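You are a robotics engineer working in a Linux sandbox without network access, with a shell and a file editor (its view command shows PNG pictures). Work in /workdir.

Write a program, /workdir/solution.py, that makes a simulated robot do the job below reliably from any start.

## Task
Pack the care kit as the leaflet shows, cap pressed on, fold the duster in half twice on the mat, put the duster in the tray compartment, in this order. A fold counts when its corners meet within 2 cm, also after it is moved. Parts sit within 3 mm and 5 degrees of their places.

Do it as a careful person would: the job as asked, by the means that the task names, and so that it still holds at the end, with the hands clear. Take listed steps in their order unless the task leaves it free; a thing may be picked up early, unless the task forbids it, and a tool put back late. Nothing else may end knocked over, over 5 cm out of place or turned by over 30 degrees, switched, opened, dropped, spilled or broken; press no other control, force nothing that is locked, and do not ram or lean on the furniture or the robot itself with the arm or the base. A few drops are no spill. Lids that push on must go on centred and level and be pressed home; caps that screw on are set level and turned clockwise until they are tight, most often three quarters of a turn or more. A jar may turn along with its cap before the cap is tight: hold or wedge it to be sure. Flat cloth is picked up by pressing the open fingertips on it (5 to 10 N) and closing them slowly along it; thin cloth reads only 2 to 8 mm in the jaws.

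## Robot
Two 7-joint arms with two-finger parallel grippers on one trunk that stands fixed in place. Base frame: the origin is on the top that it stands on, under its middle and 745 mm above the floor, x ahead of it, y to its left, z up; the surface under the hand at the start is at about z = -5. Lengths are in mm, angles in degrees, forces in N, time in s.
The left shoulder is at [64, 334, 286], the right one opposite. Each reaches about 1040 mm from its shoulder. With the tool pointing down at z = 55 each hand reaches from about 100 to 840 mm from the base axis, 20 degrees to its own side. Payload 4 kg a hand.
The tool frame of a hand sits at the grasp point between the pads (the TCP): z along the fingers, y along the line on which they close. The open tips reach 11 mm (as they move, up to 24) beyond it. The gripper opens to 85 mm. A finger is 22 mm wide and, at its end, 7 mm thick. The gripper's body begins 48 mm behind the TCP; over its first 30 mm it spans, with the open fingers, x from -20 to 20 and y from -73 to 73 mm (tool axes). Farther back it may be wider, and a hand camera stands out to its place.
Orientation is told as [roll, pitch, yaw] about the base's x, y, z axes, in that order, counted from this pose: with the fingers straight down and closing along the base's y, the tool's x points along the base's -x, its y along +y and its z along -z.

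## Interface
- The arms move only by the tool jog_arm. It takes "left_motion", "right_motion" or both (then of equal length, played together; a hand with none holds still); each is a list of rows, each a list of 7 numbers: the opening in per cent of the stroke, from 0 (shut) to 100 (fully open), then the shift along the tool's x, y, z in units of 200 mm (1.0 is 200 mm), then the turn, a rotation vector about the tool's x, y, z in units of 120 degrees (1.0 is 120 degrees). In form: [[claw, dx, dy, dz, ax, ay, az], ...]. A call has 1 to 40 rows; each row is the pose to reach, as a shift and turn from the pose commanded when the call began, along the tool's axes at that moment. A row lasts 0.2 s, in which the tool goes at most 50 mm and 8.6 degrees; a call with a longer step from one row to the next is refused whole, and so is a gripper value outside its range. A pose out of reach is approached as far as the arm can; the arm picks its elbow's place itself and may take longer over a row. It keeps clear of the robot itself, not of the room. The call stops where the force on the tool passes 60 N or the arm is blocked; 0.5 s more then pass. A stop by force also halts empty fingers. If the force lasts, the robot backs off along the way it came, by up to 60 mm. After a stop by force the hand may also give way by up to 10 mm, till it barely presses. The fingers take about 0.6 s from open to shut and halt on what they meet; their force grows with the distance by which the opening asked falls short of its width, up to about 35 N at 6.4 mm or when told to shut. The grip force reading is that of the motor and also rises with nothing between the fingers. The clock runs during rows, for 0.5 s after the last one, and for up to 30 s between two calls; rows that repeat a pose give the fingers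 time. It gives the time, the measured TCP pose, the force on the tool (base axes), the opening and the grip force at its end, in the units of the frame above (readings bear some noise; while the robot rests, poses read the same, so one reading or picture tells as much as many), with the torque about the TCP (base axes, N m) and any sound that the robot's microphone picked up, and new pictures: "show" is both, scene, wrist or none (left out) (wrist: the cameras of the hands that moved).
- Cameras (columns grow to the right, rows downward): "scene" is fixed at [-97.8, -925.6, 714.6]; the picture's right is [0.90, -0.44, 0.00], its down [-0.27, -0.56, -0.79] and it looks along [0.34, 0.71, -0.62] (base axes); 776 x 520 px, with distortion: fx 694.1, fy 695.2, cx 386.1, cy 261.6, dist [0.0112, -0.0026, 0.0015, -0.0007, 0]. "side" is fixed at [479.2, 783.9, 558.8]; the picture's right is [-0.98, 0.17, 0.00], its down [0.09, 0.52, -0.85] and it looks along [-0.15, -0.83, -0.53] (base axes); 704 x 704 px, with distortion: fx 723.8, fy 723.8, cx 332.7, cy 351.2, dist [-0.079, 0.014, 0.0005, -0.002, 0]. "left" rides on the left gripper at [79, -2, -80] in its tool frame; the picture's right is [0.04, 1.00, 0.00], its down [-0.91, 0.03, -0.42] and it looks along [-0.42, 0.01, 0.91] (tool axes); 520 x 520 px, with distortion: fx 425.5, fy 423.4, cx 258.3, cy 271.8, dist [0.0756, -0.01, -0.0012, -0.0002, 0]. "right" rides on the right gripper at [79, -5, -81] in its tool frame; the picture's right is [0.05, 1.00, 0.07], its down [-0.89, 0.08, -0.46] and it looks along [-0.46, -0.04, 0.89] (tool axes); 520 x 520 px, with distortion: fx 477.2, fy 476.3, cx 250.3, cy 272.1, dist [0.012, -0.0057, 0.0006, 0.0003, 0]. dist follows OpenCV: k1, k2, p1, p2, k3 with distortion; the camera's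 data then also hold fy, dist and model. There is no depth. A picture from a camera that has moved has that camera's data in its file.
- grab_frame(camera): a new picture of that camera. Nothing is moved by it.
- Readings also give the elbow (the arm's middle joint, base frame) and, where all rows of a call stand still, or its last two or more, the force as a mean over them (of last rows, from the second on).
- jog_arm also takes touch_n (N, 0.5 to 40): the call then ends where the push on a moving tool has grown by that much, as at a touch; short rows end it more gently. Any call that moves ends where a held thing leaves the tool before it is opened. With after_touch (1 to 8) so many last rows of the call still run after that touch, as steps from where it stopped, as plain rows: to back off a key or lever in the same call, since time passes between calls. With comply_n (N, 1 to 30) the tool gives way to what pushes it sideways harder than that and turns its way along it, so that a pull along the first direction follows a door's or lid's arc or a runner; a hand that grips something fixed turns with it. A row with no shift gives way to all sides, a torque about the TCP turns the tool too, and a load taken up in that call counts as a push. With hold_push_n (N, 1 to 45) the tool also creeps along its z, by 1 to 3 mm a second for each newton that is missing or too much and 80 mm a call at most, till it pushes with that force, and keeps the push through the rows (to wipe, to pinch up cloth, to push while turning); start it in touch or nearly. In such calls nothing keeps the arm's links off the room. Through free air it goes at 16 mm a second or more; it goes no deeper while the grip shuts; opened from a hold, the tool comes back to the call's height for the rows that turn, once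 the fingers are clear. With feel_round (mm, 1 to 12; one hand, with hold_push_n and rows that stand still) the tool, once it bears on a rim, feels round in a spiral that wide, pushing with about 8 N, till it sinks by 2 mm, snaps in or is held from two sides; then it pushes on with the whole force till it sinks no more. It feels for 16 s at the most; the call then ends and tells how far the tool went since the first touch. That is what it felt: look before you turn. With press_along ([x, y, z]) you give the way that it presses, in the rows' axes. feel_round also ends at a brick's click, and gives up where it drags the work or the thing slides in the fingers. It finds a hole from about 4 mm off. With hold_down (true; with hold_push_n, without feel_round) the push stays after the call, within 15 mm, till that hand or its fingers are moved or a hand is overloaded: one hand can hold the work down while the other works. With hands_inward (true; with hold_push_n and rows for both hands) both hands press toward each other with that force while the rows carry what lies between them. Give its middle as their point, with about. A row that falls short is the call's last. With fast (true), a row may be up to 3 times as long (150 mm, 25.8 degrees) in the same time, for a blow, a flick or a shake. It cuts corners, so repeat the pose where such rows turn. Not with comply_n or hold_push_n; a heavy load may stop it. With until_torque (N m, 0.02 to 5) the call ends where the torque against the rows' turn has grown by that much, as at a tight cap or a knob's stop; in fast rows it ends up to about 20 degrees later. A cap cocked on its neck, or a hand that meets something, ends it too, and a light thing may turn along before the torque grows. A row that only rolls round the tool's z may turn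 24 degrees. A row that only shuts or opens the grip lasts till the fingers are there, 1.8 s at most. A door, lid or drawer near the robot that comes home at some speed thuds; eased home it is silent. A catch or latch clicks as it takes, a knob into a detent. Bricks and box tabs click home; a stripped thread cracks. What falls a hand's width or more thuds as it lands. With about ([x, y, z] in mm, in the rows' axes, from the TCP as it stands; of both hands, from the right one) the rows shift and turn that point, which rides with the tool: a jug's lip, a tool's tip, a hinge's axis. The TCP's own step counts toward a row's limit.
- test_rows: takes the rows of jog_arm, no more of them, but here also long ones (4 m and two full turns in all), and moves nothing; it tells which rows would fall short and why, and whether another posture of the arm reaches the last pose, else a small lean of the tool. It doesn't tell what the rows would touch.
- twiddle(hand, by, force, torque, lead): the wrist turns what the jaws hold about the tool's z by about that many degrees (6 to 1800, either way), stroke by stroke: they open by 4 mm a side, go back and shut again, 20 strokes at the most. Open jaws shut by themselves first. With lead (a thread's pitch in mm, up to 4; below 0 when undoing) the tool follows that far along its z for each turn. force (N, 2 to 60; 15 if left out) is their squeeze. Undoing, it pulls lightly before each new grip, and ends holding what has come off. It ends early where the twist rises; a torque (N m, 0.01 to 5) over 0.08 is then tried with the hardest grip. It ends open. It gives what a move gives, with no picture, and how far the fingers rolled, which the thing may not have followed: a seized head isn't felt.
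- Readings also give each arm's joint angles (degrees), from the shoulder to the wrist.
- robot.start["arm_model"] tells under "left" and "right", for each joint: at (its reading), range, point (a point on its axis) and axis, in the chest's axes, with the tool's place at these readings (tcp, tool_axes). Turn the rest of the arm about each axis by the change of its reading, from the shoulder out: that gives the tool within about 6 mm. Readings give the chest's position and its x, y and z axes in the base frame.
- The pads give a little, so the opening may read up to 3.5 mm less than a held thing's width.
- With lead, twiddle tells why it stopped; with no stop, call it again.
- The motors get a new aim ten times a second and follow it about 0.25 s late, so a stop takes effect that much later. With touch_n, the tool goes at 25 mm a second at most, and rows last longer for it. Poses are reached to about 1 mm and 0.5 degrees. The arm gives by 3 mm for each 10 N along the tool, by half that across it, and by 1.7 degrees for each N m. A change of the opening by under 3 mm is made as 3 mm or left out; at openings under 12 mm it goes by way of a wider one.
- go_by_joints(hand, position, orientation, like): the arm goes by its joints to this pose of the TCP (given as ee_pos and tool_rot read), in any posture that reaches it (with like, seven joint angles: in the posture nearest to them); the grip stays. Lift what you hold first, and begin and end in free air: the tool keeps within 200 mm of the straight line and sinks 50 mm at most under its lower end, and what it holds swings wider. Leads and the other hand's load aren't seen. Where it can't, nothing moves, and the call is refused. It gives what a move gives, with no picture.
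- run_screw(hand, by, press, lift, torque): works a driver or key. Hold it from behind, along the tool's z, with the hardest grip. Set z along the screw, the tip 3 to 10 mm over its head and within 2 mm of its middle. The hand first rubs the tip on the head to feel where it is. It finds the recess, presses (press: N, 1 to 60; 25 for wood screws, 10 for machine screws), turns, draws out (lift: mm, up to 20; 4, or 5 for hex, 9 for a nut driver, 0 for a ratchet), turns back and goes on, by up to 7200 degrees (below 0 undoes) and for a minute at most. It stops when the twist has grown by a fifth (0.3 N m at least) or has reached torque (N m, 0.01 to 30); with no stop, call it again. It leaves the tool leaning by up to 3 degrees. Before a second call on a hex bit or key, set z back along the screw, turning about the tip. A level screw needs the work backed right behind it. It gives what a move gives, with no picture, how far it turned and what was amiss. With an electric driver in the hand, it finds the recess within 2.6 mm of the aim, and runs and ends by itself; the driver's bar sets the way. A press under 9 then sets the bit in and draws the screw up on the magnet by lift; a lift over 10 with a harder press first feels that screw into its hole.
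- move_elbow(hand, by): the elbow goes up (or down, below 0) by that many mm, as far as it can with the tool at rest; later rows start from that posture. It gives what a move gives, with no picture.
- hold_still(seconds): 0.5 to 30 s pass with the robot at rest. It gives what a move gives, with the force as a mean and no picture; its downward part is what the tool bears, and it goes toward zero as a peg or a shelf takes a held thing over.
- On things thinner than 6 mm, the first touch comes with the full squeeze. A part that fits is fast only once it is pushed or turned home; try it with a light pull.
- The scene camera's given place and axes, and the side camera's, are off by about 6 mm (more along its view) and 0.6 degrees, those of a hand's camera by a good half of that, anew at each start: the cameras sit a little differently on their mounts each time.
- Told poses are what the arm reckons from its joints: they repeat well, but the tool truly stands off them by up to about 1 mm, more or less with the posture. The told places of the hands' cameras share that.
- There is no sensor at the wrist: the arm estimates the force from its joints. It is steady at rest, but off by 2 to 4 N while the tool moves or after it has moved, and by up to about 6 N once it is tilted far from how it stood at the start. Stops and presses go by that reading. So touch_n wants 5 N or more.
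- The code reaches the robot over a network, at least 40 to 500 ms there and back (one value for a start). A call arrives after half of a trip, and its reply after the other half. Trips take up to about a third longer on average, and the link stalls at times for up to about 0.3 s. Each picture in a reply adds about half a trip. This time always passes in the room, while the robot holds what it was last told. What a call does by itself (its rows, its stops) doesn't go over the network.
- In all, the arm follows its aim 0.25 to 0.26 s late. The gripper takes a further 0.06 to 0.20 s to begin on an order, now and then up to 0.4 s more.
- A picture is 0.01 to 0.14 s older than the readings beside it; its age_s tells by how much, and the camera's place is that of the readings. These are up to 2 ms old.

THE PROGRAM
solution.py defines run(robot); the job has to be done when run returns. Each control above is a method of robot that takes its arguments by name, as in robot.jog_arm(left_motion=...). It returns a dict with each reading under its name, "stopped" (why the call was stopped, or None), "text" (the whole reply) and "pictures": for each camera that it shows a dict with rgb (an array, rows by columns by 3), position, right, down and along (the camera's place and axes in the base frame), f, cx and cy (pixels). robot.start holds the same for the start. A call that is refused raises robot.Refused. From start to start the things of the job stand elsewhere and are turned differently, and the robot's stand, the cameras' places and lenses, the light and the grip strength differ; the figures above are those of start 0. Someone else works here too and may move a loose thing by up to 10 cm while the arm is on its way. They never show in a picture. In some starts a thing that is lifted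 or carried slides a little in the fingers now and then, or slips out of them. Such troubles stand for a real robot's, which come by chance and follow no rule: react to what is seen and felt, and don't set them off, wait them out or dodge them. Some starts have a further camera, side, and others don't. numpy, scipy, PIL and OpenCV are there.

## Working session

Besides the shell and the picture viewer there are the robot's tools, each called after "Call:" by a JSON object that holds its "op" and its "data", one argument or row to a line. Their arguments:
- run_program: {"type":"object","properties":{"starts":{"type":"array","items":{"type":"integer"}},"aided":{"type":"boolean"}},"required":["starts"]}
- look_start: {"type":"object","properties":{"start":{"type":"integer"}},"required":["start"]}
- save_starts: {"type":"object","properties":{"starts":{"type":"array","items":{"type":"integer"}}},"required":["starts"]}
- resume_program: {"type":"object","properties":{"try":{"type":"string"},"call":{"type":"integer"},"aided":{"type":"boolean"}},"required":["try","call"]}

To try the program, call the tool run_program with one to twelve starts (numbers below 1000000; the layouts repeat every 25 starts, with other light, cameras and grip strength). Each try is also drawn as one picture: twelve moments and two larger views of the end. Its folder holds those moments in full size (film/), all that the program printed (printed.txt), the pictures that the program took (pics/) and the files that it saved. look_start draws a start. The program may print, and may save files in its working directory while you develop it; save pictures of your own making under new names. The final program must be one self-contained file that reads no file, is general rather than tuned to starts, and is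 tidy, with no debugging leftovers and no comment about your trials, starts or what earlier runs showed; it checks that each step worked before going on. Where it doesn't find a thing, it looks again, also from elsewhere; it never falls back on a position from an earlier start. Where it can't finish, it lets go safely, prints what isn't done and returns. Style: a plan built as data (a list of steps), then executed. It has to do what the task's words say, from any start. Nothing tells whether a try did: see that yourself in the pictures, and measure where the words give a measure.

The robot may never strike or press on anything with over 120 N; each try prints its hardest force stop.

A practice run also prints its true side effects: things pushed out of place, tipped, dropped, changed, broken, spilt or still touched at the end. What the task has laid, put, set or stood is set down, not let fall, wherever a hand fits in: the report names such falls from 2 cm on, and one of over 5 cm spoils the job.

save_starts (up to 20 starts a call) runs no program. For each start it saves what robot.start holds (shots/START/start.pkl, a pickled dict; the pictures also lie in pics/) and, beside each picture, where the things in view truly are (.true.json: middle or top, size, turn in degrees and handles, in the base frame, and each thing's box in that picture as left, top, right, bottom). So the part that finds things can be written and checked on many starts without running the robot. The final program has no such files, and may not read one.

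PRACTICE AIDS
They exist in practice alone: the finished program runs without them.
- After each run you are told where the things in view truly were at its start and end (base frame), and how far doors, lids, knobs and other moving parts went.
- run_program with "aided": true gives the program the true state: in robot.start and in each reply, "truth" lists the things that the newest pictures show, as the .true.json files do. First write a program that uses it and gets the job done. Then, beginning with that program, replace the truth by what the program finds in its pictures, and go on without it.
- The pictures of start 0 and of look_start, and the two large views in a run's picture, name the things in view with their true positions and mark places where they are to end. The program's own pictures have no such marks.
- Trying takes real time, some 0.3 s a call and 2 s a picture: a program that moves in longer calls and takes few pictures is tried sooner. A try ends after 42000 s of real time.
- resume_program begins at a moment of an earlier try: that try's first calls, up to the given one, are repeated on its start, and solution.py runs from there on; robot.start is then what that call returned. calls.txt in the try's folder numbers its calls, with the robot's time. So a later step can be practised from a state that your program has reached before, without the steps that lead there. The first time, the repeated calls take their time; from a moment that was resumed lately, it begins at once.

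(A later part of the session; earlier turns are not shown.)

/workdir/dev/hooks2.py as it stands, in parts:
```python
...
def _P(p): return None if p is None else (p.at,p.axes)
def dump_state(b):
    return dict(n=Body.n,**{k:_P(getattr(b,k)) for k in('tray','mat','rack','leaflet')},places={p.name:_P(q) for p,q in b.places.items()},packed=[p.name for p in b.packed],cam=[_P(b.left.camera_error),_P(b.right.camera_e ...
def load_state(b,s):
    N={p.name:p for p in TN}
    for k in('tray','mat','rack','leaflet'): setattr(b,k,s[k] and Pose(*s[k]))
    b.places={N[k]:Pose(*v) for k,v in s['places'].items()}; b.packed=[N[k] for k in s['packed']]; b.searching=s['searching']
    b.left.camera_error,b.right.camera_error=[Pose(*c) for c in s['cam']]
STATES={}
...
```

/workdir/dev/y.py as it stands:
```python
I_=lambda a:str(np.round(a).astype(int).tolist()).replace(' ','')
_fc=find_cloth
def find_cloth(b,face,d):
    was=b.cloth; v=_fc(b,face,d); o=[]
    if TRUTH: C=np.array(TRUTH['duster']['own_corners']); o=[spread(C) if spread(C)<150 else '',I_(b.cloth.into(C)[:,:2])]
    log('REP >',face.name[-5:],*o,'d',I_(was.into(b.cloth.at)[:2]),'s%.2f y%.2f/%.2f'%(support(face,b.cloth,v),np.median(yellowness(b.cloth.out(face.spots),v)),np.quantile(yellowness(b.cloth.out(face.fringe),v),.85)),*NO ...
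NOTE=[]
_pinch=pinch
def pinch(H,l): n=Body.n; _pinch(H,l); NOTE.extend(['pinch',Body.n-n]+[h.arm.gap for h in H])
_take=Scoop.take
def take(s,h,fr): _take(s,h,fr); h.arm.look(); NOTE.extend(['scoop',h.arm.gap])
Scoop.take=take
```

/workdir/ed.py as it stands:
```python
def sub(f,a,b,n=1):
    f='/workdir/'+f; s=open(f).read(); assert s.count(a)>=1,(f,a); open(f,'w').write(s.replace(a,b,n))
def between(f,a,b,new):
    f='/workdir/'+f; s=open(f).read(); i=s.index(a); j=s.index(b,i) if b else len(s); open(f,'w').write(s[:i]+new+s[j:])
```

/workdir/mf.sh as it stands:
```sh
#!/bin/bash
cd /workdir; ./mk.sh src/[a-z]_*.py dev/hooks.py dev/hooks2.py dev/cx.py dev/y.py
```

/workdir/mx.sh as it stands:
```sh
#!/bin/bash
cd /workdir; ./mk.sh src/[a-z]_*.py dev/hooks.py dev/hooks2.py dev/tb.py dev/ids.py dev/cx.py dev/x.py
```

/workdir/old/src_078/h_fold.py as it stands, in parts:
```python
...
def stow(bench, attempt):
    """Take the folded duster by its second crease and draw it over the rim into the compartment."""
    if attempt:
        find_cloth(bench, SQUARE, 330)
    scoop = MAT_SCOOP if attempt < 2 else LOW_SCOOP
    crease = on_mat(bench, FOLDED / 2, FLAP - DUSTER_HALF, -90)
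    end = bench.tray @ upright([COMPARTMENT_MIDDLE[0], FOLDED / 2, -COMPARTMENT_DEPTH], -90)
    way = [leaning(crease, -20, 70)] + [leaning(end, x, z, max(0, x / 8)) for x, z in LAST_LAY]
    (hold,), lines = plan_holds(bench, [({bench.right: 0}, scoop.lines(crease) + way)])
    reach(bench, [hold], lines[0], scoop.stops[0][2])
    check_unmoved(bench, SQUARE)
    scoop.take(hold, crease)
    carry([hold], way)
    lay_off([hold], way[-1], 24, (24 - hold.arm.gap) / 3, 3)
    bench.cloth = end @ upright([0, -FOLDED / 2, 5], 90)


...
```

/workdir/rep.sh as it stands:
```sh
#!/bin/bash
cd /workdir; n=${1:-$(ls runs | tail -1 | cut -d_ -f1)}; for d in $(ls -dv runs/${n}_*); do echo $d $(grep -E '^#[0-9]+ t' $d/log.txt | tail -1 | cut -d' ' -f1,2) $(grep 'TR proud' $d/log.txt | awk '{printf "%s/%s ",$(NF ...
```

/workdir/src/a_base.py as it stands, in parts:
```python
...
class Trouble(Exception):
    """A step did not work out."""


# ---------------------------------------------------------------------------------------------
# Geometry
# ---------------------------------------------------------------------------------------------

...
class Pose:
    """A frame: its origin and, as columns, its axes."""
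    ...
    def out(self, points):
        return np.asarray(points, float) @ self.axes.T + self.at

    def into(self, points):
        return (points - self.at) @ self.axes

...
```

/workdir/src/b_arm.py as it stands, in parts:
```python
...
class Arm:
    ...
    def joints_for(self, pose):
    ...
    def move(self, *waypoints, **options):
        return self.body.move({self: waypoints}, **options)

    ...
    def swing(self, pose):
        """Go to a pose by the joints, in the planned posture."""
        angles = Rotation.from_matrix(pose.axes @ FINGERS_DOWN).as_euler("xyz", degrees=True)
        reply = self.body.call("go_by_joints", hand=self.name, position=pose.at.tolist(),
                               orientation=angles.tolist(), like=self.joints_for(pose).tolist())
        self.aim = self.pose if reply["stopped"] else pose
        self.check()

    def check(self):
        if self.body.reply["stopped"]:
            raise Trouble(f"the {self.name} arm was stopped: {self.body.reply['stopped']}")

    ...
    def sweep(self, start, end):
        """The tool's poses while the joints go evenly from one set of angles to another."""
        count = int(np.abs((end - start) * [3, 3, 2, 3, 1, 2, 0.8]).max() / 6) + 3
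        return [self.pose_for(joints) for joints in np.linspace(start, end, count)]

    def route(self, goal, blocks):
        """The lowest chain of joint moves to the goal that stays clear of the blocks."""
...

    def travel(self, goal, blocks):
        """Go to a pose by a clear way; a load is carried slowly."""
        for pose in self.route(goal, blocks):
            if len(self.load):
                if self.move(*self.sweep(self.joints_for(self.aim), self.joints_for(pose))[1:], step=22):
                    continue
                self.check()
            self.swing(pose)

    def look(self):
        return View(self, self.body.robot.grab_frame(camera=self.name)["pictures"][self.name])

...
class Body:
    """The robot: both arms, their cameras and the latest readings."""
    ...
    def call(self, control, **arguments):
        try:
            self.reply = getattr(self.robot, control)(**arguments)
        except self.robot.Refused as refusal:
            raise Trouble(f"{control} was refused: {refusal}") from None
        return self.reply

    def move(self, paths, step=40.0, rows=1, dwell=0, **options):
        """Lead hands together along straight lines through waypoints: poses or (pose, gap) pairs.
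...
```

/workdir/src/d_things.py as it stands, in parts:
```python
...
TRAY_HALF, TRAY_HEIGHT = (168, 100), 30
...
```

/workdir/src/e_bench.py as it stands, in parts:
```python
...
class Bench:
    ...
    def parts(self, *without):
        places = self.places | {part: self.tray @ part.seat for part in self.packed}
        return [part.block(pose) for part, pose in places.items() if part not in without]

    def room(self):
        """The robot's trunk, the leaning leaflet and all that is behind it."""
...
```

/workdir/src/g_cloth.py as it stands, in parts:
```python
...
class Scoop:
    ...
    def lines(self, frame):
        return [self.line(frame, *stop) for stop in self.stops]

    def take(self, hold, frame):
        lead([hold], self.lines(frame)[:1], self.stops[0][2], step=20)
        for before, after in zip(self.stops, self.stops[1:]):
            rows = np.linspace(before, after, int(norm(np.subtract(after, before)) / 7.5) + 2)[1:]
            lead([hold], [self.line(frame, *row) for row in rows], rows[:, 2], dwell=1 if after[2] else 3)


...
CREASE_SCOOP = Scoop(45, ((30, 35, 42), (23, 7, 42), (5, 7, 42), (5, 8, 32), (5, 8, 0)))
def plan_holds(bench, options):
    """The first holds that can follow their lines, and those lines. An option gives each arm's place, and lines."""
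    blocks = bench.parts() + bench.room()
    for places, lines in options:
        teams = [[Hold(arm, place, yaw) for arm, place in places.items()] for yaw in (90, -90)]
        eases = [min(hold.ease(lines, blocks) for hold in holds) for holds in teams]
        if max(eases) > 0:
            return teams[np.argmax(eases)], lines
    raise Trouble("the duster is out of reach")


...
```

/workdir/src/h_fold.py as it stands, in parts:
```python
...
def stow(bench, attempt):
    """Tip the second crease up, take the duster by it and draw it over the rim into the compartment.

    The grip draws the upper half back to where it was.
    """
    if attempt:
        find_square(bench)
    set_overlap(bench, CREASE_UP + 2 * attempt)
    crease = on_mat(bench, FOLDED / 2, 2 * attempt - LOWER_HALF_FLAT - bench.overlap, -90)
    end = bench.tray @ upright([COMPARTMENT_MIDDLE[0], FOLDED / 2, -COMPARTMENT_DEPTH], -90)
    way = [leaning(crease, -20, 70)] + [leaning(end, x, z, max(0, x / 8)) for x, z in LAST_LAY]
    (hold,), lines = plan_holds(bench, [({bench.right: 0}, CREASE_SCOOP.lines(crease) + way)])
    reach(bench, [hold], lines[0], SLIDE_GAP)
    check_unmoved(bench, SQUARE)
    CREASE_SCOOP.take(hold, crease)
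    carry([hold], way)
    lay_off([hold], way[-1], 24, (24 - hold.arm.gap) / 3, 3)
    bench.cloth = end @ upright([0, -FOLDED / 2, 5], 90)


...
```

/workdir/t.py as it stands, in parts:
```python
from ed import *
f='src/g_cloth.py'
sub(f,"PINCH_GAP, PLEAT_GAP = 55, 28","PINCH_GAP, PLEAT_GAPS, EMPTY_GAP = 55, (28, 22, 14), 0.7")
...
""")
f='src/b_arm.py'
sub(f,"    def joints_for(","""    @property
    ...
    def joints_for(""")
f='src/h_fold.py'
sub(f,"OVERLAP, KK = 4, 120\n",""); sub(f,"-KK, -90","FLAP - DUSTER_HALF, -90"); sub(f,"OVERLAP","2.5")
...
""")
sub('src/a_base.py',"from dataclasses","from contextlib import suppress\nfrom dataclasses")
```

```bash
cd /workdir && python3 - <<'E'
from ed import *
between('src/b_arm.py','    def travel(','    def look(','''    def glide(self, pose):
        """Go to a pose slowly, in rows along the way that the joints would take. Tells whether it got there."""
        arrived = self.move(*self.sweep(self.joints_for(self.aim), self.joints_for(pose))[1:], step=22)
        self.check()
        return arrived

    def travel(self, goal, blocks):
        """Go to a pose by a clear way; a load is carried slowly."""
        for pose in self.route(goal, blocks):
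            try:
                if not (len(self.load) and self.glide(pose)):
                    self.swing(pose)
            except Refusal:
                if not self.glide(pose):
                    raise

''')
sub('src/b_arm.py','raise Trouble(f"{control} was refused','raise Refusal(f"{control} was refused')
sub('src/a_base.py','''    """A step did not work out."""
''','''    """A step did not work out."""


class Refusal(Trouble):
    """The robot refused a call, and nothing moved."""
''')
sub('src/g_cloth.py','    blocks = bench.parts() + bench.room()\n','    blocks = bench.parts() + bench.room()\n')
E
sleep 200; cat /tmp/bash_jobs.1000/4bf485342e24/stdout | tail -8
```

```text
#458 t787.5 jog r  [377.8, 93.6, 69.5] [0.0, -0.2, 100.6] F [1.1, -0.6, 1.8] gap 54.8 0.0 q [53, 44, 0, 87, 0, 48, -132] 
#459 PIC right fold_first/check_unmoved
confirm
  oil bottle 75 low [0.53 0.54 0.55 0.55] med 0.71 | bad 12 560:e347 0.31(347,0) 1099:e1365 0.24(1204,90) 1093:e1374 0.22(1209,90) 1088:e1332 0.21(1108,90) 1098:e1414 0.21(1198,90)
surveys
  oil bottle 194:r0 0.74/0.14 t0 v3; 443:r0 0.65/0.21 t90 v3; 445:r0 0.64/0.27 t90 v3; 447:r0 0.65/0.14 t90 v3; 516:r0 0.81/0.36 t0 v3; 662:r0 0.78/0.29 t0 v3; 665:r0 0.75/0.32 t0 v3; 823:r0 0.67/0.13 t0 v3; 1079:r0 0.74/0.20 t90 v2; 1082:r0 0.78/0.38 t90 v3; 1085:r-1 0.00/0.36 t90 v3;
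look_around
  oil bottle 410:r0 0.59/0.29 t0 v2; 559:r0 0.70/0.33 t0 v4; 809:r0 0.65/0.29 t0 v4; 810:r0 0.62/0.25 t0 v4; 1086:r-1 0.00/0.30 t90 v6; 1090:r-1 0.00/0.56 t90 v4; 1094:r-1 0.00/0.54 t90 v6;
```

```bash
cd /workdir && python3 - <<'E'
from ed import *
sub('src/h_fold.py','''    (hold,), lines = plan_holds(bench, [({bench.right: 0}, CREASE_SCOOP.lines(crease) + way)])''','''    room = bench.tray.into(crease.at)[1] - TRAY_HALF[1]
    scoop = replace(CREASE_SCOOP, lean=np.interp(room, (40, 95), (15, CREASE_SCOOP.lean)))
    (hold,), lines = plan_holds(bench, [({bench.right: 0}, scoop.lines(crease) + way)])''')
sub('src/h_fold.py','CREASE_SCOOP.take(hold, crease)','scoop.take(hold, crease)')
sub('dev/y.py','NOTE=[]','''NOTE=[]
_so=set_overlap
def set_overlap(b,o): NOTE.extend(['ov',float(b.overlap),o]); _so(b,o)''')
E
python3 - <<'E'
import re
s=open('/workdir/dev/hooks2.py').read()
s=s.replace("return dict(n=Body.n,","return dict(n=Body.n,cloth=_P(b.cloth),tone=b.cloth_tone,ov=b.overlap,")
s=s.replace("    b.left.camera_error,b.right","    if s.get('cloth'): b.cloth=Pose(*s['cloth']); b.cloth_tone=s['tone']; b.overlap=s['ov']\n    b.left.camera_error,b.right")
open('/workdir/dev/hooks2.py','w').write(s)
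E
./mx.sh; python3 dry.py '[0,12,18]' 2>/dev/null; ./mf.sh
```

```text
0 slack 10.3 [] 
12 slack 8.9 [] 
18 slack 0.0 [] 
```

Call:
{"op": "run_program", "data": {
  "starts": [87,94,91,78,79,83,81,93,80,72],
  "aided": true
}}

```text
start 87: the program ran to its end; ended at 999 s after 534 calls; force stops 0; side effects: none; picture: runs/098_start87/film.png
truly, at the start (base frame, mm): small wax tin middle [677.0, -493.0, 12.0], turned -166.0 degrees; cork block middle [428.0, -532.0, 15.0], turned -44.0 degrees; oil bottle middle [730.0, -245.0, 40.0], turned -137.0 degrees; wax brush middle [602.0, -433.0, 47.0], turned -43.0 degrees; beech wax stick middle [670.0, -360.0, 32.0], turned -43.0 degrees; walnut wax stick middle [636.0, -396.0, 32.0], turned -43.0 degrees; white wax stick middle [568.0, -470.0, 32.0], turned -43.0 degrees; bottle cap middle [778.0, -207.0, 7.0], turned -150.0 degrees; duster middle [266.0, -37.0, 2.0], its own corners [[75.0, -70.0, 2.0], [293.0, -229.0, 2.0], [458.0, -6.0, 2.0], [239.0, 155.0, 2.0]], 99% lying open; mat top [248.0, -6.0, 1.0], turned -43.0 degrees; tray compartment top [532.0, -177.0, 4.0], turned -41.0 degrees; leaflet middle [598.0, 72.0, 131.0], turned -43.0 degrees; wooden tray middle [485.0, -230.0, 13.0], turned -41.0 degrees
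truly, at the end (base frame, mm): small wax tin middle [397.0, -240.0, 28.0], turned -138.0 degrees; cork block middle [451.0, -274.0, 27.0], turned -42.0 degrees; oil bottle middle [496.0, -319.0, 46.0], turned -158.0 degrees; wax brush middle [348.0, -282.0, 49.0], turned -25.0 degrees; beech wax stick middle [383.0, -312.0, 34.0], turned -41.0 degrees; walnut wax stick middle [417.0, -343.0, 34.0], turned -52.0 degrees; white wax stick middle [452.0, -373.0, 34.0], turned -52.0 degrees; bottle cap middle [496.0, -319.0, 85.0], turned -167.0 degrees; duster middle [526.0, -175.0, 7.0], its own corners [[432.0, -180.0, 6.0], [432.0, -179.0, 6.0], [434.0, -179.0, 7.0], [439.0, -186.0, 5.0]], 27% lying open; mat top [248.0, -6.0, 1.0], turned -43.0 degrees; tray compartment top [532.0, -178.0, 4.0], turned -41.0 degrees

start 94: the program ran to its end; ended at 565 s after 249 calls; force stops 0; side effects: none; picture: runs/098_start94/film.png
truly, at the start (base frame, mm): small wax tin middle [415.0, -424.0, 5.0], turned 115.0 degrees; cork block middle [595.0, -327.0, 8.0], turned -140.0 degrees; oil bottle middle [173.0, -186.0, 33.0], turned -149.0 degrees; wax brush middle [275.0, -368.0, 40.0], turned -87.0 degrees; beech wax stick middle [425.0, -359.0, 25.0], turned -87.0 degrees; walnut wax stick middle [325.0, -365.0, 25.0], turned -87.0 degrees; white wax stick middle [375.0, -362.0, 25.0], turned -87.0 degrees; bottle cap middle [131.0, -292.0, 0.0], turned 50.0 degrees; duster middle [356.0, 206.0, -4.0], its own corners [[195.0, 313.0, -5.0], [244.0, 47.0, -5.0], [517.0, 96.0, -5.0], [469.0, 363.0, -5.0]], 99% lying open; mat top [366.0, 188.0, -6.0], turned -87.0 degrees; tray compartment top [460.0, -106.0, -3.0], turned -86.0 degrees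; leaflet middle [669.0, -17.0, 124.0], turned -87.0 degrees; wooden tray middle [390.0, -112.0, 6.0], turned -86.0 degrees
truly, at the end (base frame, mm): small wax tin middle [319.0, -57.0, 21.0], turned -143.0 degrees; cork block middle [696.0, -312.0, 8.0], turned -130.0 degrees; oil bottle middle [173.0, -186.0, 33.0], turned -149.0 degrees; wax brush middle [275.0, -368.0, 40.0], turned -87.0 degrees; beech wax stick middle [425.0, -359.0, 25.0], turned -87.0 degrees; walnut wax stick middle [325.0, -365.0, 25.0], turned -87.0 degrees; white wax stick middle [375.0, -362.0, 25.0], turned -87.0 degrees; bottle cap middle [131.0, -292.0, 0.0], turned 50.0 degrees; duster middle [356.0, 206.0, -4.0], its own corners [[195.0, 313.0, -5.0], [244.0, 47.0, -5.0], [517.0, 96.0, -5.0], [469.0, 363.0, -5.0]], 99% lying open; mat top [366.0, 188.0, -6.0], turned -87.0 degrees; tray compartment top [460.0, -106.0, -3.0], turned -86.0 degrees; leaflet middle [669.0, -17.0, 124.0], turned -87.0 degrees; wooden tray middle [390.0, -112.0, 6.0], turned -86.0 degrees

start 91: the program ran to its end; ended at 1230 s after 610 calls; force stops 0; side effects: none; picture: runs/098_start91/film.png
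truly, at the start (base frame, mm): small wax tin middle [211.0, -667.0, 11.0], turned 131.0 degrees; cork block middle [379.0, -515.0, 14.0], turned 151.0 degrees; oil bottle middle [508.0, -544.0, 39.0], turned -63.0 degrees; wax brush middle [237.0, -578.0, 46.0], turned -91.0 degrees; beech wax stick middle [337.0, -579.0, 31.0], turned -91.0 degrees; walnut wax stick middle [387.0, -580.0, 31.0], turned -91.0 degrees; white wax stick middle [287.0, -579.0, 31.0], turned -91.0 degrees; bottle cap middle [109.0, -485.0, 5.0], turned 130.0 degrees; duster middle [362.0, -45.0, 1.0], its own corners [[204.0, 66.0, 0.0], [246.0, -201.0, 0.0], [520.0, -158.0, 0.0], [478.0, 110.0, 0.0]], 99% lying open; mat top [368.0, -30.0, 0.0], turned -91.0 degrees; tray compartment top [430.0, -340.0, 3.0], turned -91.0 degrees; leaflet middle [652.0, -207.0, 129.0], turned -92.0 degrees
truly, at the end (base frame, mm): small wax tin middle [295.0, -279.0, 27.0], turned -149.0 degrees; cork block middle [305.0, -342.0, 26.0], turned 89.0 degrees; oil bottle middle [300.0, -404.0, 45.0], turned -94.0 degrees; wax brush middle [488.0, -522.0, 6.0], turned -161.0 degrees; beech wax stick middle [231.0, -315.0, 33.0], turned -54.0 degrees; walnut wax stick middle [231.0, -360.0, 33.0], turned -61.0 degrees; white wax stick middle [230.0, -407.0, 33.0], turned -80.0 degrees; bottle cap middle [300.0, -404.0, 83.0], turned 179.0 degrees; duster middle [362.0, -45.0, 1.0], its own corners [[204.0, 66.0, 0.0], [246.0, -201.0, 0.0], [520.0, -158.0, 0.0], [478.0, 110.0, 0.0]], 99% lying open; mat top [368.0, -30.0, 0.0], turned -91.0 degrees; tray compartment top [430.0, -341.0, 3.0], turned -91.0 degrees; wooden tray middle [360.0, -340.0, 12.0], turned -91.0 degrees; leaflet middle [652.0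, -207.0, 129.0], turned -92.0 degrees

start 78: the program ran to its end; ended at 1004 s after 476 calls; force stops 0; side effects: none; picture: runs/098_start78/film.png
truly, at the start (base frame, mm): small wax tin middle [231.0, -447.0, 11.0], turned 121.0 degrees; cork block middle [536.0, -396.0, 14.0], turned 16.0 degrees; oil bottle middle [305.0, -275.0, 39.0], turned -171.0 degrees; wax brush middle [423.0, -360.0, 46.0], turned -83.0 degrees; beech wax stick middle [274.0, -377.0, 31.0], turned -83.0 degrees; walnut wax stick middle [373.0, -366.0, 31.0], turned -83.0 degrees; white wax stick middle [323.0, -371.0, 31.0], turned -83.0 degrees; bottle cap middle [156.0, -240.0, 6.0], turned 165.0 degrees; duster middle [333.0, 204.0, 1.0], its own corners [[160.0, 289.0, 1.0], [243.0, 32.0, 1.0], [507.0, 117.0, 1.0], [424.0, 375.0, 1.0]], 99% lying open; mat top [334.0, 184.0, 0.0], turned -83.0 degrees; tray compartment top [448.0, -114.0, 3.0], turned -80.0 degrees; leaflet middle [649.0, 14.0, 130.0], turned -83.0 degrees; wooden tray middle [379.0, -126.0, 12.0], turned -80.0 degrees
truly, at the end (base frame, mm): small wax tin middle [303.0, -78.0, 27.0], turned -130.0 degrees; cork block middle [324.0, -138.0, 26.0], turned 100.0 degrees; oil bottle middle [331.0, -201.0, 45.0], turned -121.0 degrees; wax brush middle [239.0, -80.0, 48.0], turned -21.0 degrees; beech wax stick middle [247.0, -125.0, 33.0], turned -33.0 degrees; walnut wax stick middle [255.0, -170.0, 33.0], turned -31.0 degrees; white wax stick middle [263.0, -215.0, 33.0], turned -40.0 degrees; bottle cap middle [331.0, -201.0, 84.0], turned 156.0 degrees; duster middle [448.0, -109.0, 6.0], its own corners [[376.0, -53.0, 4.0], [377.0, -47.0, 5.0], [376.0, -50.0, 6.0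], [376.0, -58.0, 4.0]], 26% lying open; mat top [334.0, 184.0, 0.0], turned -83.0 degrees; tray compartment top [448.0, -114.0, 3.0], turned -80.0 degrees

start 79: the program ran to its end; ended at 1044 s after 532 calls; force stops 0; side effects: none; picture: runs/098_start79/film.png
truly, at the start (base frame, mm): small wax tin middle [421.0, -529.0, 5.0], turned 125.0 degrees; cork block middle [170.0, -346.0, 8.0], turned 2.0 degrees; oil bottle middle [520.0, -363.0, 33.0], turned 131.0 degrees; wax brush middle [351.0, -398.0, 40.0], turned -86.0 degrees; beech wax stick middle [401.0, -395.0, 25.0], turned -86.0 degrees; walnut wax stick middle [301.0, -402.0, 25.0], turned -86.0 degrees; white wax stick middle [251.0, -405.0, 25.0], turned -86.0 degrees; bottle cap middle [361.0, -294.0, -1.0], turned -158.0 degrees; duster middle [326.0, 177.0, -5.0], its own corners [[166.0, 286.0, -6.0], [212.0, 20.0, -6.0], [486.0, 67.0, -6.0], [439.0, 334.0, -6.0]], 99% lying open; mat top [338.0, 152.0, -6.0], turned -86.0 degrees; tray compartment top [425.0, -163.0, -3.0], turned -86.0 degrees; leaflet middle [636.0, -44.0, 123.0], turned -88.0 degrees; wooden tray middle [355.0, -167.0, 6.0], turned -86.0 degrees
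truly, at the end (base frame, mm): small wax tin middle [284.0, -112.0, 21.0], turned -163.0 degrees; cork block middle [300.0, -174.0, 20.0], turned 94.0 degrees; oil bottle middle [300.0, -237.0, 39.0], turned -175.0 degrees; wax brush middle [220.0, -108.0, 42.0], turned -16.0 degrees; beech wax stick middle [224.0, -153.0, 27.0], turned -36.0 degrees; walnut wax stick middle [227.0, -199.0, 27.0], turned -26.0 degrees; white wax stick middle [231.0, -245.0, 27.0], turned -36.0 degrees; bottle cap middle [300.0, -237.0, 77.0], turned 129.0 degrees; duster middle [421.0, -157.0, 0.0], its own corners [[353.0, -94.0, -2.0], [353.0, -93.0, -1.0], [353.0, -94.0, 0.0], [354.0, -102.0, -3.0]], 27% lying open; mat top [338.0, 152.0, -6.0], turned -86.0 degrees; tray compartment top [425.0, -162.0, -3.0], turned -86.0 degrees

start 83: the program ran to its end; ended at 1433 s after 699 calls; force stops 0; side effects: none; picture: runs/098_start83/film.png
truly, at the start (base frame, mm): small wax tin middle [415.0, -442.0, 8.0], turned 125.0 degrees; cork block middle [124.0, -414.0, 11.0], turned -153.0 degrees; oil bottle middle [373.0, -249.0, 36.0], turned -129.0 degrees; wax brush middle [315.0, -349.0, 43.0], turned -86.0 degrees; beech wax stick middle [365.0, -346.0, 28.0], turned -86.0 degrees; walnut wax stick middle [265.0, -352.0, 28.0], turned -86.0 degrees; white wax stick middle [414.0, -342.0, 28.0], turned -86.0 degrees; bottle cap middle [658.0, -276.0, 3.0], turned -31.0 degrees; duster middle [357.0, 227.0, -2.0], its own corners [[186.0, 318.0, -2.0], [261.0, 58.0, -2.0], [528.0, 135.0, -2.0], [453.0, 395.0, -2.0]], 99% lying open; mat top [352.0, 205.0, -3.0], turned -86.0 degrees; tray compartment top [445.0, -99.0, 0.0], turned -85.0 degrees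; leaflet middle [659.0, 20.0, 127.0], turned -86.0 degrees; wooden tray middle [375.0, -105.0, 9.0], turned -85.0 degrees
truly, at the end (base frame, mm): small wax tin middle [305.0, -50.0, 24.0], turned 176.0 degrees; cork block middle [319.0, -111.0, 31.0], turned -85.0 degrees; oil bottle middle [322.0, -175.0, 42.0], turned -84.0 degrees; wax brush middle [240.0, -47.0, 45.0], turned -25.0 degrees; beech wax stick middle [244.0, -92.0, 30.0], turned -24.0 degrees; walnut wax stick middle [248.0, -138.0, 30.0], turned -35.0 degrees; white wax stick middle [251.0, -184.0, 30.0], turned -45.0 degrees; bottle cap middle [322.0, -175.0, 81.0], turned -6.0 degrees; duster middle [445.0, -89.0, 3.0], its own corners [[376.0, -26.0, 2.0], [377.0, -24.0, 2.0], [376.0, -26.0, 3.0], [378.0, -35.0, 1.0]], 27% lying open; mat top [352.0, 205.0, -3.0], turned -86.0 degrees; tray compartment top [445.0, -99.0, 0.0], turned -85.0 degrees

start 81: the program ran to its end; ended at 1292 s after 618 calls; force stops 0; side effects: none; picture: runs/098_start81/film.png
truly, at the start (base frame, mm): small wax tin middle [123.0, -623.0, 7.0], turned -41.0 degrees; cork block middle [447.0, -633.0, 10.0], turned -60.0 degrees; oil bottle middle [256.0, -679.0, 35.0], turned -60.0 degrees; wax brush middle [383.0, -582.0, 42.0], turned -92.0 degrees; beech wax stick middle [233.0, -578.0, 27.0], turned -92.0 degrees; walnut wax stick middle [333.0, -581.0, 27.0], turned -92.0 degrees; white wax stick middle [283.0, -579.0, 27.0], turned -92.0 degrees; bottle cap middle [562.0, -585.0, 2.0], turned 167.0 degrees; duster middle [356.0, -42.0, -2.0], its own corners [[204.0, 78.0, -3.0], [231.0, -191.0, -3.0], [507.0, -164.0, -3.0], [481.0, 106.0, -3.0]], 99% lying open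; mat top [375.0, -32.0, -4.0], turned -92.0 degrees; tray compartment top [432.0, -381.0, -1.0], turned -93.0 degrees; leaflet middle [662.0, -246.0, 126.0], turned -92.0 degrees; wooden tray middle [362.0, -378.0, 8.0], turned -93.0 degrees
truly, at the end (base frame, mm): small wax tin middle [300.0, -314.0, 23.0], turned 42.0 degrees; cork block middle [306.0, -378.0, 22.0], turned -93.0 degrees; oil bottle middle [299.0, -440.0, 41.0], turned -64.0 degrees; wax brush middle [428.0, -678.0, 2.0], turned 57.0 degrees; beech wax stick middle [235.0, -348.0, 29.0], turned -42.0 degrees; walnut wax stick middle [232.0, -393.0, 29.0], turned -93.0 degrees; white wax stick middle [230.0, -440.0, 29.0], turned -83.0 degrees; bottle cap middle [299.0, -440.0, 80.0], turned 172.0 degrees; duster middle [356.0, -42.0, -2.0], its own corners [[204.0, 78.0, -3.0], [231.0, -191.0, -3.0], [507.0, -164.0, -3.0], [481.0, 106.0, -3.0]], 99% lying open; mat top [375.0, -32.0, -4.0], turned -92.0 degrees; tray compartment top [432.0, -381.0, -1.0], turned -93.0 degrees; wooden tray middle [363.0, -378.0, 8.0], turned -93.0 degrees

start 93: the program ran to its end; ended at 3172 s after 1015 calls; force stops 0; side effects: none; picture: runs/098_start93/film.png
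truly, at the start (base frame, mm): small wax tin middle [519.0, -257.0, 7.0], turned -101.0 degrees; cork block middle [213.0, -293.0, 10.0], turned 66.0 degrees; oil bottle middle [359.0, -273.0, 35.0], turned 131.0 degrees; wax brush middle [185.0, -344.0, 42.0], turned -88.0 degrees; beech wax stick middle [335.0, -340.0, 27.0], turned -88.0 degrees; walnut wax stick middle [235.0, -343.0, 27.0], turned -88.0 degrees; white wax stick middle [285.0, -341.0, 27.0], turned -88.0 degrees; bottle cap middle [392.0, -395.0, 2.0], turned 71.0 degrees; duster middle [309.0, 195.0, -3.0], its own corners [[151.0, 307.0, -3.0], [192.0, 40.0, -3.0], [466.0, 82.0, -3.0], [425.0, 350.0, -3.0]], 99% lying open; mat top [294.0, 209.0, -4.0], turned -88.0 degrees; tray compartment top [376.0, -118.0, -1.0], turned -95.0 degrees; leaflet middle [594.0, 13.0, 126.0], turned -88.0 degrees; wooden tray middle [306.0, -113.0, 8.0], turned -95.0 degrees
truly, at the end (base frame, mm): small wax tin middle [245.0, -48.0, 23.0], turned 15.0 degrees; cork block middle [250.0, -111.0, 22.0], turned 85.0 degrees; oil bottle middle [241.0, -173.0, 41.0], turned 169.0 degrees; wax brush middle [185.0, -344.0, 42.0], turned -88.0 degrees; beech wax stick middle [335.0, -340.0, 27.0], turned -88.0 degrees; walnut wax stick middle [235.0, -343.0, 27.0], turned -88.0 degrees; white wax stick middle [285.0, -341.0, 27.0], turned -88.0 degrees; bottle cap middle [288.0, -383.0, 5.0], turned -74.0 degrees; duster middle [309.0, 195.0, -3.0], its own corners [[151.0, 307.0, -3.0], [192.0, 40.0, -3.0], [466.0, 82.0, -3.0], [425.0, 350.0, -3.0]], 99% lying open; mat top [294.0, 209.0, -4.0], turned -88.0 degrees; tray compartment top [376.0, -118.0, -1.0], turned -95.0 degrees; wooden tray middle [306.0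, -113.0, 8.0], turned -95.0 degrees

start 80: the program ran to its end; ended at 932 s after 535 calls; force stops 0; side effects: none; picture: runs/098_start80/film.png
truly, at the start (base frame, mm): small wax tin middle [502.0, -208.0, 12.0], turned 178.0 degrees; cork block middle [349.0, -372.0, 15.0], turned -129.0 degrees; oil bottle middle [574.0, -225.0, 40.0], turned 164.0 degrees; wax brush middle [331.0, -317.0, 47.0], turned -84.0 degrees; beech wax stick middle [381.0, -312.0, 32.0], turned -84.0 degrees; walnut wax stick middle [282.0, -322.0, 32.0], turned -84.0 degrees; white wax stick middle [431.0, -306.0, 32.0], turned -84.0 degrees; bottle cap middle [258.0, -371.0, 6.0], turned 93.0 degrees; duster middle [331.0, 259.0, 2.0], its own corners [[161.0, 352.0, 1.0], [233.0, 91.0, 1.0], [501.0, 165.0, 1.0], [429.0, 427.0, 1.0]], 99% lying open; mat top [346.0, 238.0, 1.0], turned -84.0 degrees; tray compartment top [446.0, -64.0, 4.0], turned -81.0 degrees; leaflet middle [660.0, 66.0, 131.0], turned -84.0 degrees; wooden tray middle [377.0, -75.0, 13.0], turned -81.0 degrees
truly, at the end (base frame, mm): small wax tin middle [303.0, -26.0, 28.0], turned -97.0 degrees; cork block middle [322.0, -88.0, 27.0], turned 99.0 degrees; oil bottle middle [328.0, -150.0, 46.0], turned -146.0 degrees; wax brush middle [238.0, -27.0, 49.0], turned -32.0 degrees; beech wax stick middle [246.0, -73.0, 34.0], turned -32.0 degrees; walnut wax stick middle [253.0, -119.0, 34.0], turned -32.0 degrees; white wax stick middle [259.0, -163.0, 34.0], turned -52.0 degrees; bottle cap middle [328.0, -150.0, 85.0], turned -148.0 degrees; duster middle [446.0, -56.0, 7.0], its own corners [[373.0, -1.0, 5.0], [374.0, 5.0, 5.0], [375.0, 4.0, 6.0], [373.0, -7.0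, 4.0]], 27% lying open; mat top [346.0, 238.0, 1.0], turned -84.0 degrees; tray compartment top [446.0, -65.0, 4.0], turned -81.0 degrees

start 72: the program ran to its end; ended at 1002 s after 490 calls; force stops 0; side effects: none; picture: runs/098_start72/film.png
truly, at the start (base frame, mm): small wax tin middle [257.0, -474.0, 6.0], turned 94.0 degrees; cork block middle [161.0, -447.0, 9.0], turned -70.0 degrees; oil bottle middle [505.0, -412.0, 34.0], turned -172.0 degrees; wax brush middle [407.0, -394.0, 41.0], turned -84.0 degrees; beech wax stick middle [308.0, -405.0, 26.0], turned -84.0 degrees; walnut wax stick middle [358.0, -400.0, 26.0], turned -84.0 degrees; white wax stick middle [258.0, -411.0, 26.0], turned -84.0 degrees; bottle cap middle [509.0, -340.0, 1.0], turned 48.0 degrees; duster middle [331.0, 184.0, -4.0], its own corners [[165.0, 284.0, -4.0], [226.0, 20.0, -4.0], [496.0, 82.0, -4.0], [436.0, 346.0, -4.0]], 99% lying open; mat top [322.0, 149.0, -5.0], turned -84.0 degrees; tray compartment top [425.0, -150.0, -2.0], turned -79.0 degrees; leaflet middle [637.0, -22.0, 125.0], turned -84.0 degrees; wooden tray middle [357.0, -163.0, 7.0], turned -79.0 degrees
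truly, at the end (base frame, mm): small wax tin middle [281.0, -117.0, 22.0], turned -167.0 degrees; cork block middle [302.0, -176.0, 21.0], turned 101.0 degrees; oil bottle middle [311.0, -240.0, 40.0], turned -101.0 degrees; wax brush middle [216.0, -120.0, 43.0], turned -8.0 degrees; beech wax stick middle [225.0, -166.0, 28.0], turned -18.0 degrees; walnut wax stick middle [234.0, -210.0, 28.0], turned -48.0 degrees; white wax stick middle [243.0, -256.0, 28.0], turned -38.0 degrees; bottle cap middle [311.0, -240.0, 79.0], turned 77.0 degrees; duster middle [426.0, -143.0, 1.0], its own corners [[352.0, -91.0, 0.0], [353.0, -83.0, 0.0], [353.0, -83.0, 1.0], [353.0, -94.0, -1.0]], 27% lying open; mat top [322.0, 149.0, -5.0], turned -84.0 degrees; tray compartment top [426.0, -149.0, -2.0], turned -79.0 degrees
```

```bash
cd /workdir; cp -r src old/src_098; ./rep.sh 098 150 | grep -v 'uster  \|once '
```

```text
runs/098_start72 #490 t1002.2 0.6/0.0 -0.1/0.0 0.2/0.0 0.4/0.0 0.2/0.0 0.2/0.0 0.1/0.0 0.3/0.0
> overlap -1.5 1.3 lean 25
> twice 5 [[0,0],[3,0],[3,-2],[0,-1]] d [-1,0] s0.82 y1.17/-0.30 scoop 2.3
> twice 11 [[0,-6],[3,1],[3,1],[1,-9]] d [8,9] s0.47 y1.18/0.24 ov -0.1 19 scoop 2.9
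runs/098_start78 #476 t1004.1 0.7/0.0 0.1/0.0 0.6/0.0 0.5/0.0 0.5/0.0 0.3/0.0 0.7/0.0 0.9/0.0
> overlap 1.3 1.2 lean 15
> twice 6 [[-2,-1],[0,0],[4,-3],[-1,-3]] d [0,1] s0.85 y1.21/-0.34 scoop 2.4
> twice 11 [[1,-5],[3,1],[2,-2],[1,-10]] d [7,9] s0.49 y1.23/0.28 ov -0.3 19 scoop 2.8
runs/098_start79 #532 t1043.8 0.6/0.0 0.1/0.0 0.6/0.0 1.9/1.0 0.8/0.0 0.5/0.0 0.6/0.0 0.4/0.0 0.9/0.0
!! find the tray, the mat and the leaflet: the leaflet was not found
> overlap -3.7 0.4 lean 25
> twice 6 [[-1,2],[0,-1],[0,-4],[0,-1]] d [1,-1] s0.63 y1.21/-0.24 scoop 2.4
> twice 9 [[-1,1],[-1,2],[-1,1],[0,-7]] d [3,4] s0.62 y1.22/0.29 ov -0.6 19 scoop 4.5
runs/098_start80 #535 t931.7 0.4/0.0 -0.1/0.0 -0.2/0.0 0.1/0.0 0.0/0.0 0.2/0.0 0.3/0.0 0.2/0.0
!! pack the cork block: the right arm was stopped: stopped in row 5 (right hand): the held thing left the tool; the commanded pose is now the meas
> overlap 4.8 4.6 lean 5
> twice 8 [[-2,-5],[0,0],[3,-3],[-1,-8]] d [0,4] s0.77 y0.98/-0.23 scoop 2.4
> twice 12 [[-2,-7],[-1,-1],[0,-2],[-3,-13]] d [9,11] s0.52 y0.99/0.35 ov 3.0 19 scoop 2.7
runs/098_start81 #618 t1291.8 0.5/0.0 -0.0/0.0 0.3/0.0 0.5/0.0 0.3/0.0 0.2/0.0 0.3/0.0
!! pack the cork block: the right arm was stopped: stopped in row 7 (right hand): the held thing left the tool; the commanded pose is now the meas
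!! pack the white wax stick: the right arm was stopped: stopped in row 9 (right hand): the held thing left the tool; the commanded pose is now the
!! pack the wax brush: the right arm was stopped: stopped in row 4 (right hand): the held thing left the tool; the commanded pose is now the measu
!! pack the wax brush: the right arm has no clear way
!! pack the wax brush: the right arm has no clear way
!! pack the wax brush: the right arm has no clear way
!! pack the wax brush: the right arm has no clear way
!! pack the wax brush: the right arm has no clear way
!! Not done: pack the wax brush; fold the duster in half; check the first fold; fold the duster in half again; square up and check the second fold
runs/098_start83 #699 t1432.5 0.5/0.0 4.0/0.0 0.8/0.0 0.3/0.0 1.6/1.0 0.6/0.0 0.4/0.0 0.2/0.0 0.4/0.0 0.6/0.0
!! pack the wax tin: the fingers did not shut on the wax tin
!! pack the cork block: the right arm was stopped: stopped in row 4 (right hand): the held thing left the tool; the commanded pose is now the meas
!! pack the cork block: the right arm was stopped: stopped in row 31 (right hand): the held thing left the tool; the commanded pose is now the mea
> overlap -0.2 1.3 lean 10
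> twice 5 [[-1,-1],[0,0],[3,-4],[4,-3]] d [2,2] s0.80 y1.39/-0.24 scoop 2.5
> twice 11 [[0,-1],[1,1],[0,-1],[1,-10]] d [7,10] s0.65 y1.41/0.31 ov 0.5 19 scoop 4.4
runs/098_start87 #534 t999.2 0.6/0.0 0.2/0.0 0.0/0.0 1.5/1.0 0.2/0.0 -0.1/0.0 0.2/0.0 0.3/0.0 0.8/0.0
> overlap 0.2 0.2 lean 25
> twice 5 [[0,0],[1,0],[3,-4],[1,-3]] d [0,0] s0.76 y0.97/-0.38 scoop 2.0
> twice 10 [[-3,-2],[-2,-1],[-1,-2],[-2,-11]] d [4,5] s0.52 y0.97/0.34 ov -0.3 19 scoop 3.2
runs/098_start91 #610 t1229.8 0.7/0.0 -0.2/0.0 0.2/0.0 0.6/0.0 0.3/0.0 0.6/0.0 0.7/0.0
!! pack the wax brush: the right arm was stopped: stopped in row 35 (right hand): the held thing left the tool; the commanded pose is now the meas
!! pack the wax brush: the right arm has no clear way
!! pack the wax brush: the right arm has no clear way
!! pack the wax brush: the right arm has no clear way
!! pack the wax brush: the right arm has no clear way
!! pack the wax brush: the right arm has no clear way
!! Not done: pack the wax brush; fold the duster in half; check the first fold; fold the duster in half again; square up and check the second fold
runs/098_start93 #1015 t3172.2 0.7/0.0 -0.2/0.0 0.2/0.0
!! pack the oil bottle: the right arm was stopped: stopped in row 5 (right hand): the held thing left the tool; the commanded pose is now the meas
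!! pack the bottle cap: the right arm was stopped: stopped in row 4 (right hand): the held thing left the tool; the commanded pose is now the meas
!! pack the bottle cap: the bottle cap could not be taken to its seat
!! pack the bottle cap: the bottle cap could not be taken to its seat
!! pack the bottle cap: the bottle cap could not be taken to its seat
!! pack the bottle cap: the bottle cap could not be taken to its seat
!! pack the bottle cap: the bottle cap could not be taken to its seat
!! Not done: pack the bottle cap; pack the white wax stick; pack the walnut wax stick; pack the beech wax stick; pack the wax brush; fold the dust
runs/098_start94 #249 t565.1 0.5/0.0
!! pack the cork block: the right arm was stopped: stopped in row 13 (right hand): the held thing left the tool; the commanded pose is now the mea
!! pack the cork block: the right arm was stopped: stopped in row 3 (right hand): the held thing left the tool; the commanded pose is now the meas
!! pack the cork block: the right arm has no clear way
!! pack the cork block: the right arm has no clear way
!! pack the cork block: the right arm has no clear way
!! pack the cork block: the right arm has no clear way
!! Not done: pack the cork block; pack the oil bottle; pack the bottle cap; pack the white wax stick; pack the walnut wax stick; pack the beech wa
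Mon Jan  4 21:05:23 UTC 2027
```

```bash
cd /workdir && for s in 81 91 94; do echo == $s; grep -m1 -B7 -A5 'no clear way' runs/098_start$s/log.txt | cut -c1-190; done
```

```text
== 81
#469 t890.3 jog r  [443.4, -677.0, 67.7] [11.5, -33.6, 139.6] F [-0.2, -0.9, -1.9] gap 16.1 34.7 q [-36, 69, 2, 42, 8, 102, 0] 
#470 PIC right pack/advance/pick/look_at_load
TR grip_seen wax brush [-0.4, 1.7, 0.1] [-0.2, -0.1, -0.0] 62.0 [-1.1, -0.3, 0.2] tilt 89 89 (0.3s)
#471 t895.2 jog r  [443.4, -676.5, 52.4] [11.6, -33.7, 139.6] F [0.9, 0.1, 0.1] gap 16.1 34.6 q [-36, 70, 2, 42, 8, 101, 0] 
#472 t898.9 jog r {'touch_n': 6} [443.7, -677.0, 22.0] [11.6, -33.7, 139.6] F [0.4, 2.1, 2.1] gap 16.1 35.1 q [-36, 73, 2, 42, 8, 99, -1] ["stopped in row 14 (right hand): the force on the t
#473 t900.4 jog r  [443.7, -677.0, 21.9] [11.6, -33.7, 139.6] F [0.2, 2.2, 1.5] gap 23.9 0.0 q [-36, 73, 2, 42, 8, 99, -1] 
#474 t902.3 jog r  [443.5, -676.6, 108.0] [11.6, -33.6, 139.6] F [-0.8, 0.4, -2.0] gap 23.9 0.1 q [-36, 66, 3, 41, 8, 107, 1] 
REP !! pack the wax brush: the right arm has no clear way
#475 t903.5 jog l  [201.0, 278.8, 450.5] [0.1, 0.0, 159.8] F [1.4, -0.4, 0.8] gap 85.1 0.2 q [19, -21, 0, 96, 0, 105, 1] 
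#475 t903.5 jog r  [443.8, -676.6, 132.8] [11.6, -33.6, 139.6] F [1.0, 0.0, -0.7] gap 23.9 0.1 q [-36, 65, 3, 39, 8, 110, 1] 
#476 t904.4 jog r  [443.7, -676.4, 132.6] [11.6, -33.7, 139.6] F [1.2, -0.1, -0.6] gap 23.9 0.0 q [-36, 65, 3, 39, 8, 110, 1] 
#477 t906.1 jog r  [443.7, -676.4, 132.6] [11.6, -33.7, 139.6] F [1.2, -0.1, -0.4] gap 85.1 0.1 q [-36, 65, 3, 39, 8, 110, 1] 
#478 t911.3 go_ r  [382.6, -639.0, 311.9] [0.1, 14.1, 66.7] F [1.7, -0.6, 0.0] gap 85.1 0.1 q [-34, 17, 0, 87, 14, 74, -83] 
== 91
#446 t811.8 jog r  [464.8, -509.3, 69.4] [-14.3, 45.2, 99.8] F [0.1, -0.2, -1.5] gap 16.0 35.1 q [3, 43, -1, 136, -65, -47, -12] 
#447 PIC right pack/advance/pick/look_at_load
TR grip_seen wax brush [1.6, -1.0, -0.4] [-0.0, 0.1, -0.0] 75.0 [-0.8, -0.3, -0.5] tilt 91 89 (0.3s)
#448 t819.1 jog r  [465.1, -509.1, 54.7] [-14.3, 45.1, 99.8] F [1.5, 0.2, 0.5] gap 16.0 35.2 q [2, 46, -1, 136, -63, -48, -15] 
#449 t822.8 jog r {'touch_n': 6} [464.7, -510.1, 24.5] [-14.6, 45.3, 99.5] F [0.1, 1.1, -0.2] gap 16.0 34.9 q [1, 52, -2, 135, -59, -52, -20] ["stopped in row 14 (right hand): the force on t
#450 t824.2 jog r  [465.0, -510.0, 24.4] [-14.0, 45.4, 99.9] F [-0.4, -0.6, -0.2] gap 23.9 0.1 q [2, 52, -2, 135, -60, -52, -20] 
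#451 t826.0 jog r  [465.2, -508.9, 109.7] [-14.1, 45.3, 99.9] F [1.2, -1.6, -2.0] gap 23.9 0.0 q [4, 35, 1, 135, -73, -43, -1] 
REP !! pack the wax brush: the right arm has no clear way
#452 t827.0 jog l  [201.2, 278.4, 450.8] [0.0, 0.2, 159.9] F [0.6, 0.3, -0.6] gap 85.1 0.0 q [19, -21, 0, 96, 0, 105, 1] 
#452 t827.0 jog r  [465.4, -509.2, 137.0] [-14.0, 45.3, 99.9] F [0.5, -0.1, -0.3] gap 23.9 0.0 q [5, 30, 2, 134, -79, -41, 8] 
#453 t827.8 jog r  [465.5, -509.4, 136.7] [-14.0, 45.4, 99.9] F [0.4, 0.0, -0.4] gap 23.9 0.1 q [5, 30, 2, 134, -79, -41, 7] 
#454 t829.8 jog r  [465.4, -509.4, 136.5] [-14.0, 45.4, 99.9] F [0.4, 0.0, -0.2] gap 85.1 0.1 q [5, 30, 2, 134, -79, -41, 7] 
#455 t839.7 go_ r  [465.7, -509.7, 336.2] [-14.0, 45.4, 100.0] F [-0.9, 0.8, -2.0] gap 85.1 0.0 q [8, 3, 5, 117, 57, 51, -111] 
== 94
#240 t541.8 jog r  [687.3, -279.6, 196.9] [-0.1, 5.1, -103.4] F [1.8, -0.5, -1.5] gap 84.7 0.1 q [1, 48, -2, 53, -4, 78, 75] 
#241 PIC right pack/search/confirm
TR judge ['confirm', 'sightings'] cork block [0.91, 0.9, 0.9] [-0.6, -0.9, 0.2] tilt 0 0 (1.4s)
TR judge ['confirm', 'sightings'] cork block [0.9, 0.9, 0.9] [-0.6, -0.9, -0.0] tilt 0 0 (2.4s)
TR judge ['confirm', 'sightings'] cork block [0.9, 0.9, 0.9] [-0.6, -0.9, -0.0] tilt 0 0 (1.0s)
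TR plan_transfer cork block 9.4 pitch 0 (0.2s)
#242 t549.5 jog r  [687.3, -279.6, 196.8] [-0.1, 5.1, -103.4] F [1.8, -0.5, -1.6] gap 44.5 0.0 q [1, 48, -2, 53, -4, 78, 75] 
REP !! pack the cork block: the right arm has no clear way
#243 t552.4 jog l  [201.1, 278.3, 451.2] [-0.2, -0.1, 159.9] F [0.1, -0.1, -1.0] gap 85.1 0.1 q [19, -21, 0, 96, 0, 105, 0] 
#243 t552.4 jog r  [687.3, -279.6, 196.8] [-0.1, 5.1, -103.4] F [1.9, -0.5, -1.6] gap 44.5 0.0 q [1, 48, -2, 53, -4, 78, 75] 
TR plan_transfer cork block 9.4 pitch 0 (0.2s)
#244 t553.9 jog r  [687.3, -279.6, 196.8] [-0.1, 5.1, -103.4] F [1.8, -0.6, -1.6] gap 44.5 0.0 q [1, 48, -2, 53, -4, 78, 75] 
REP !! pack the cork block: the right arm has no clear way
```

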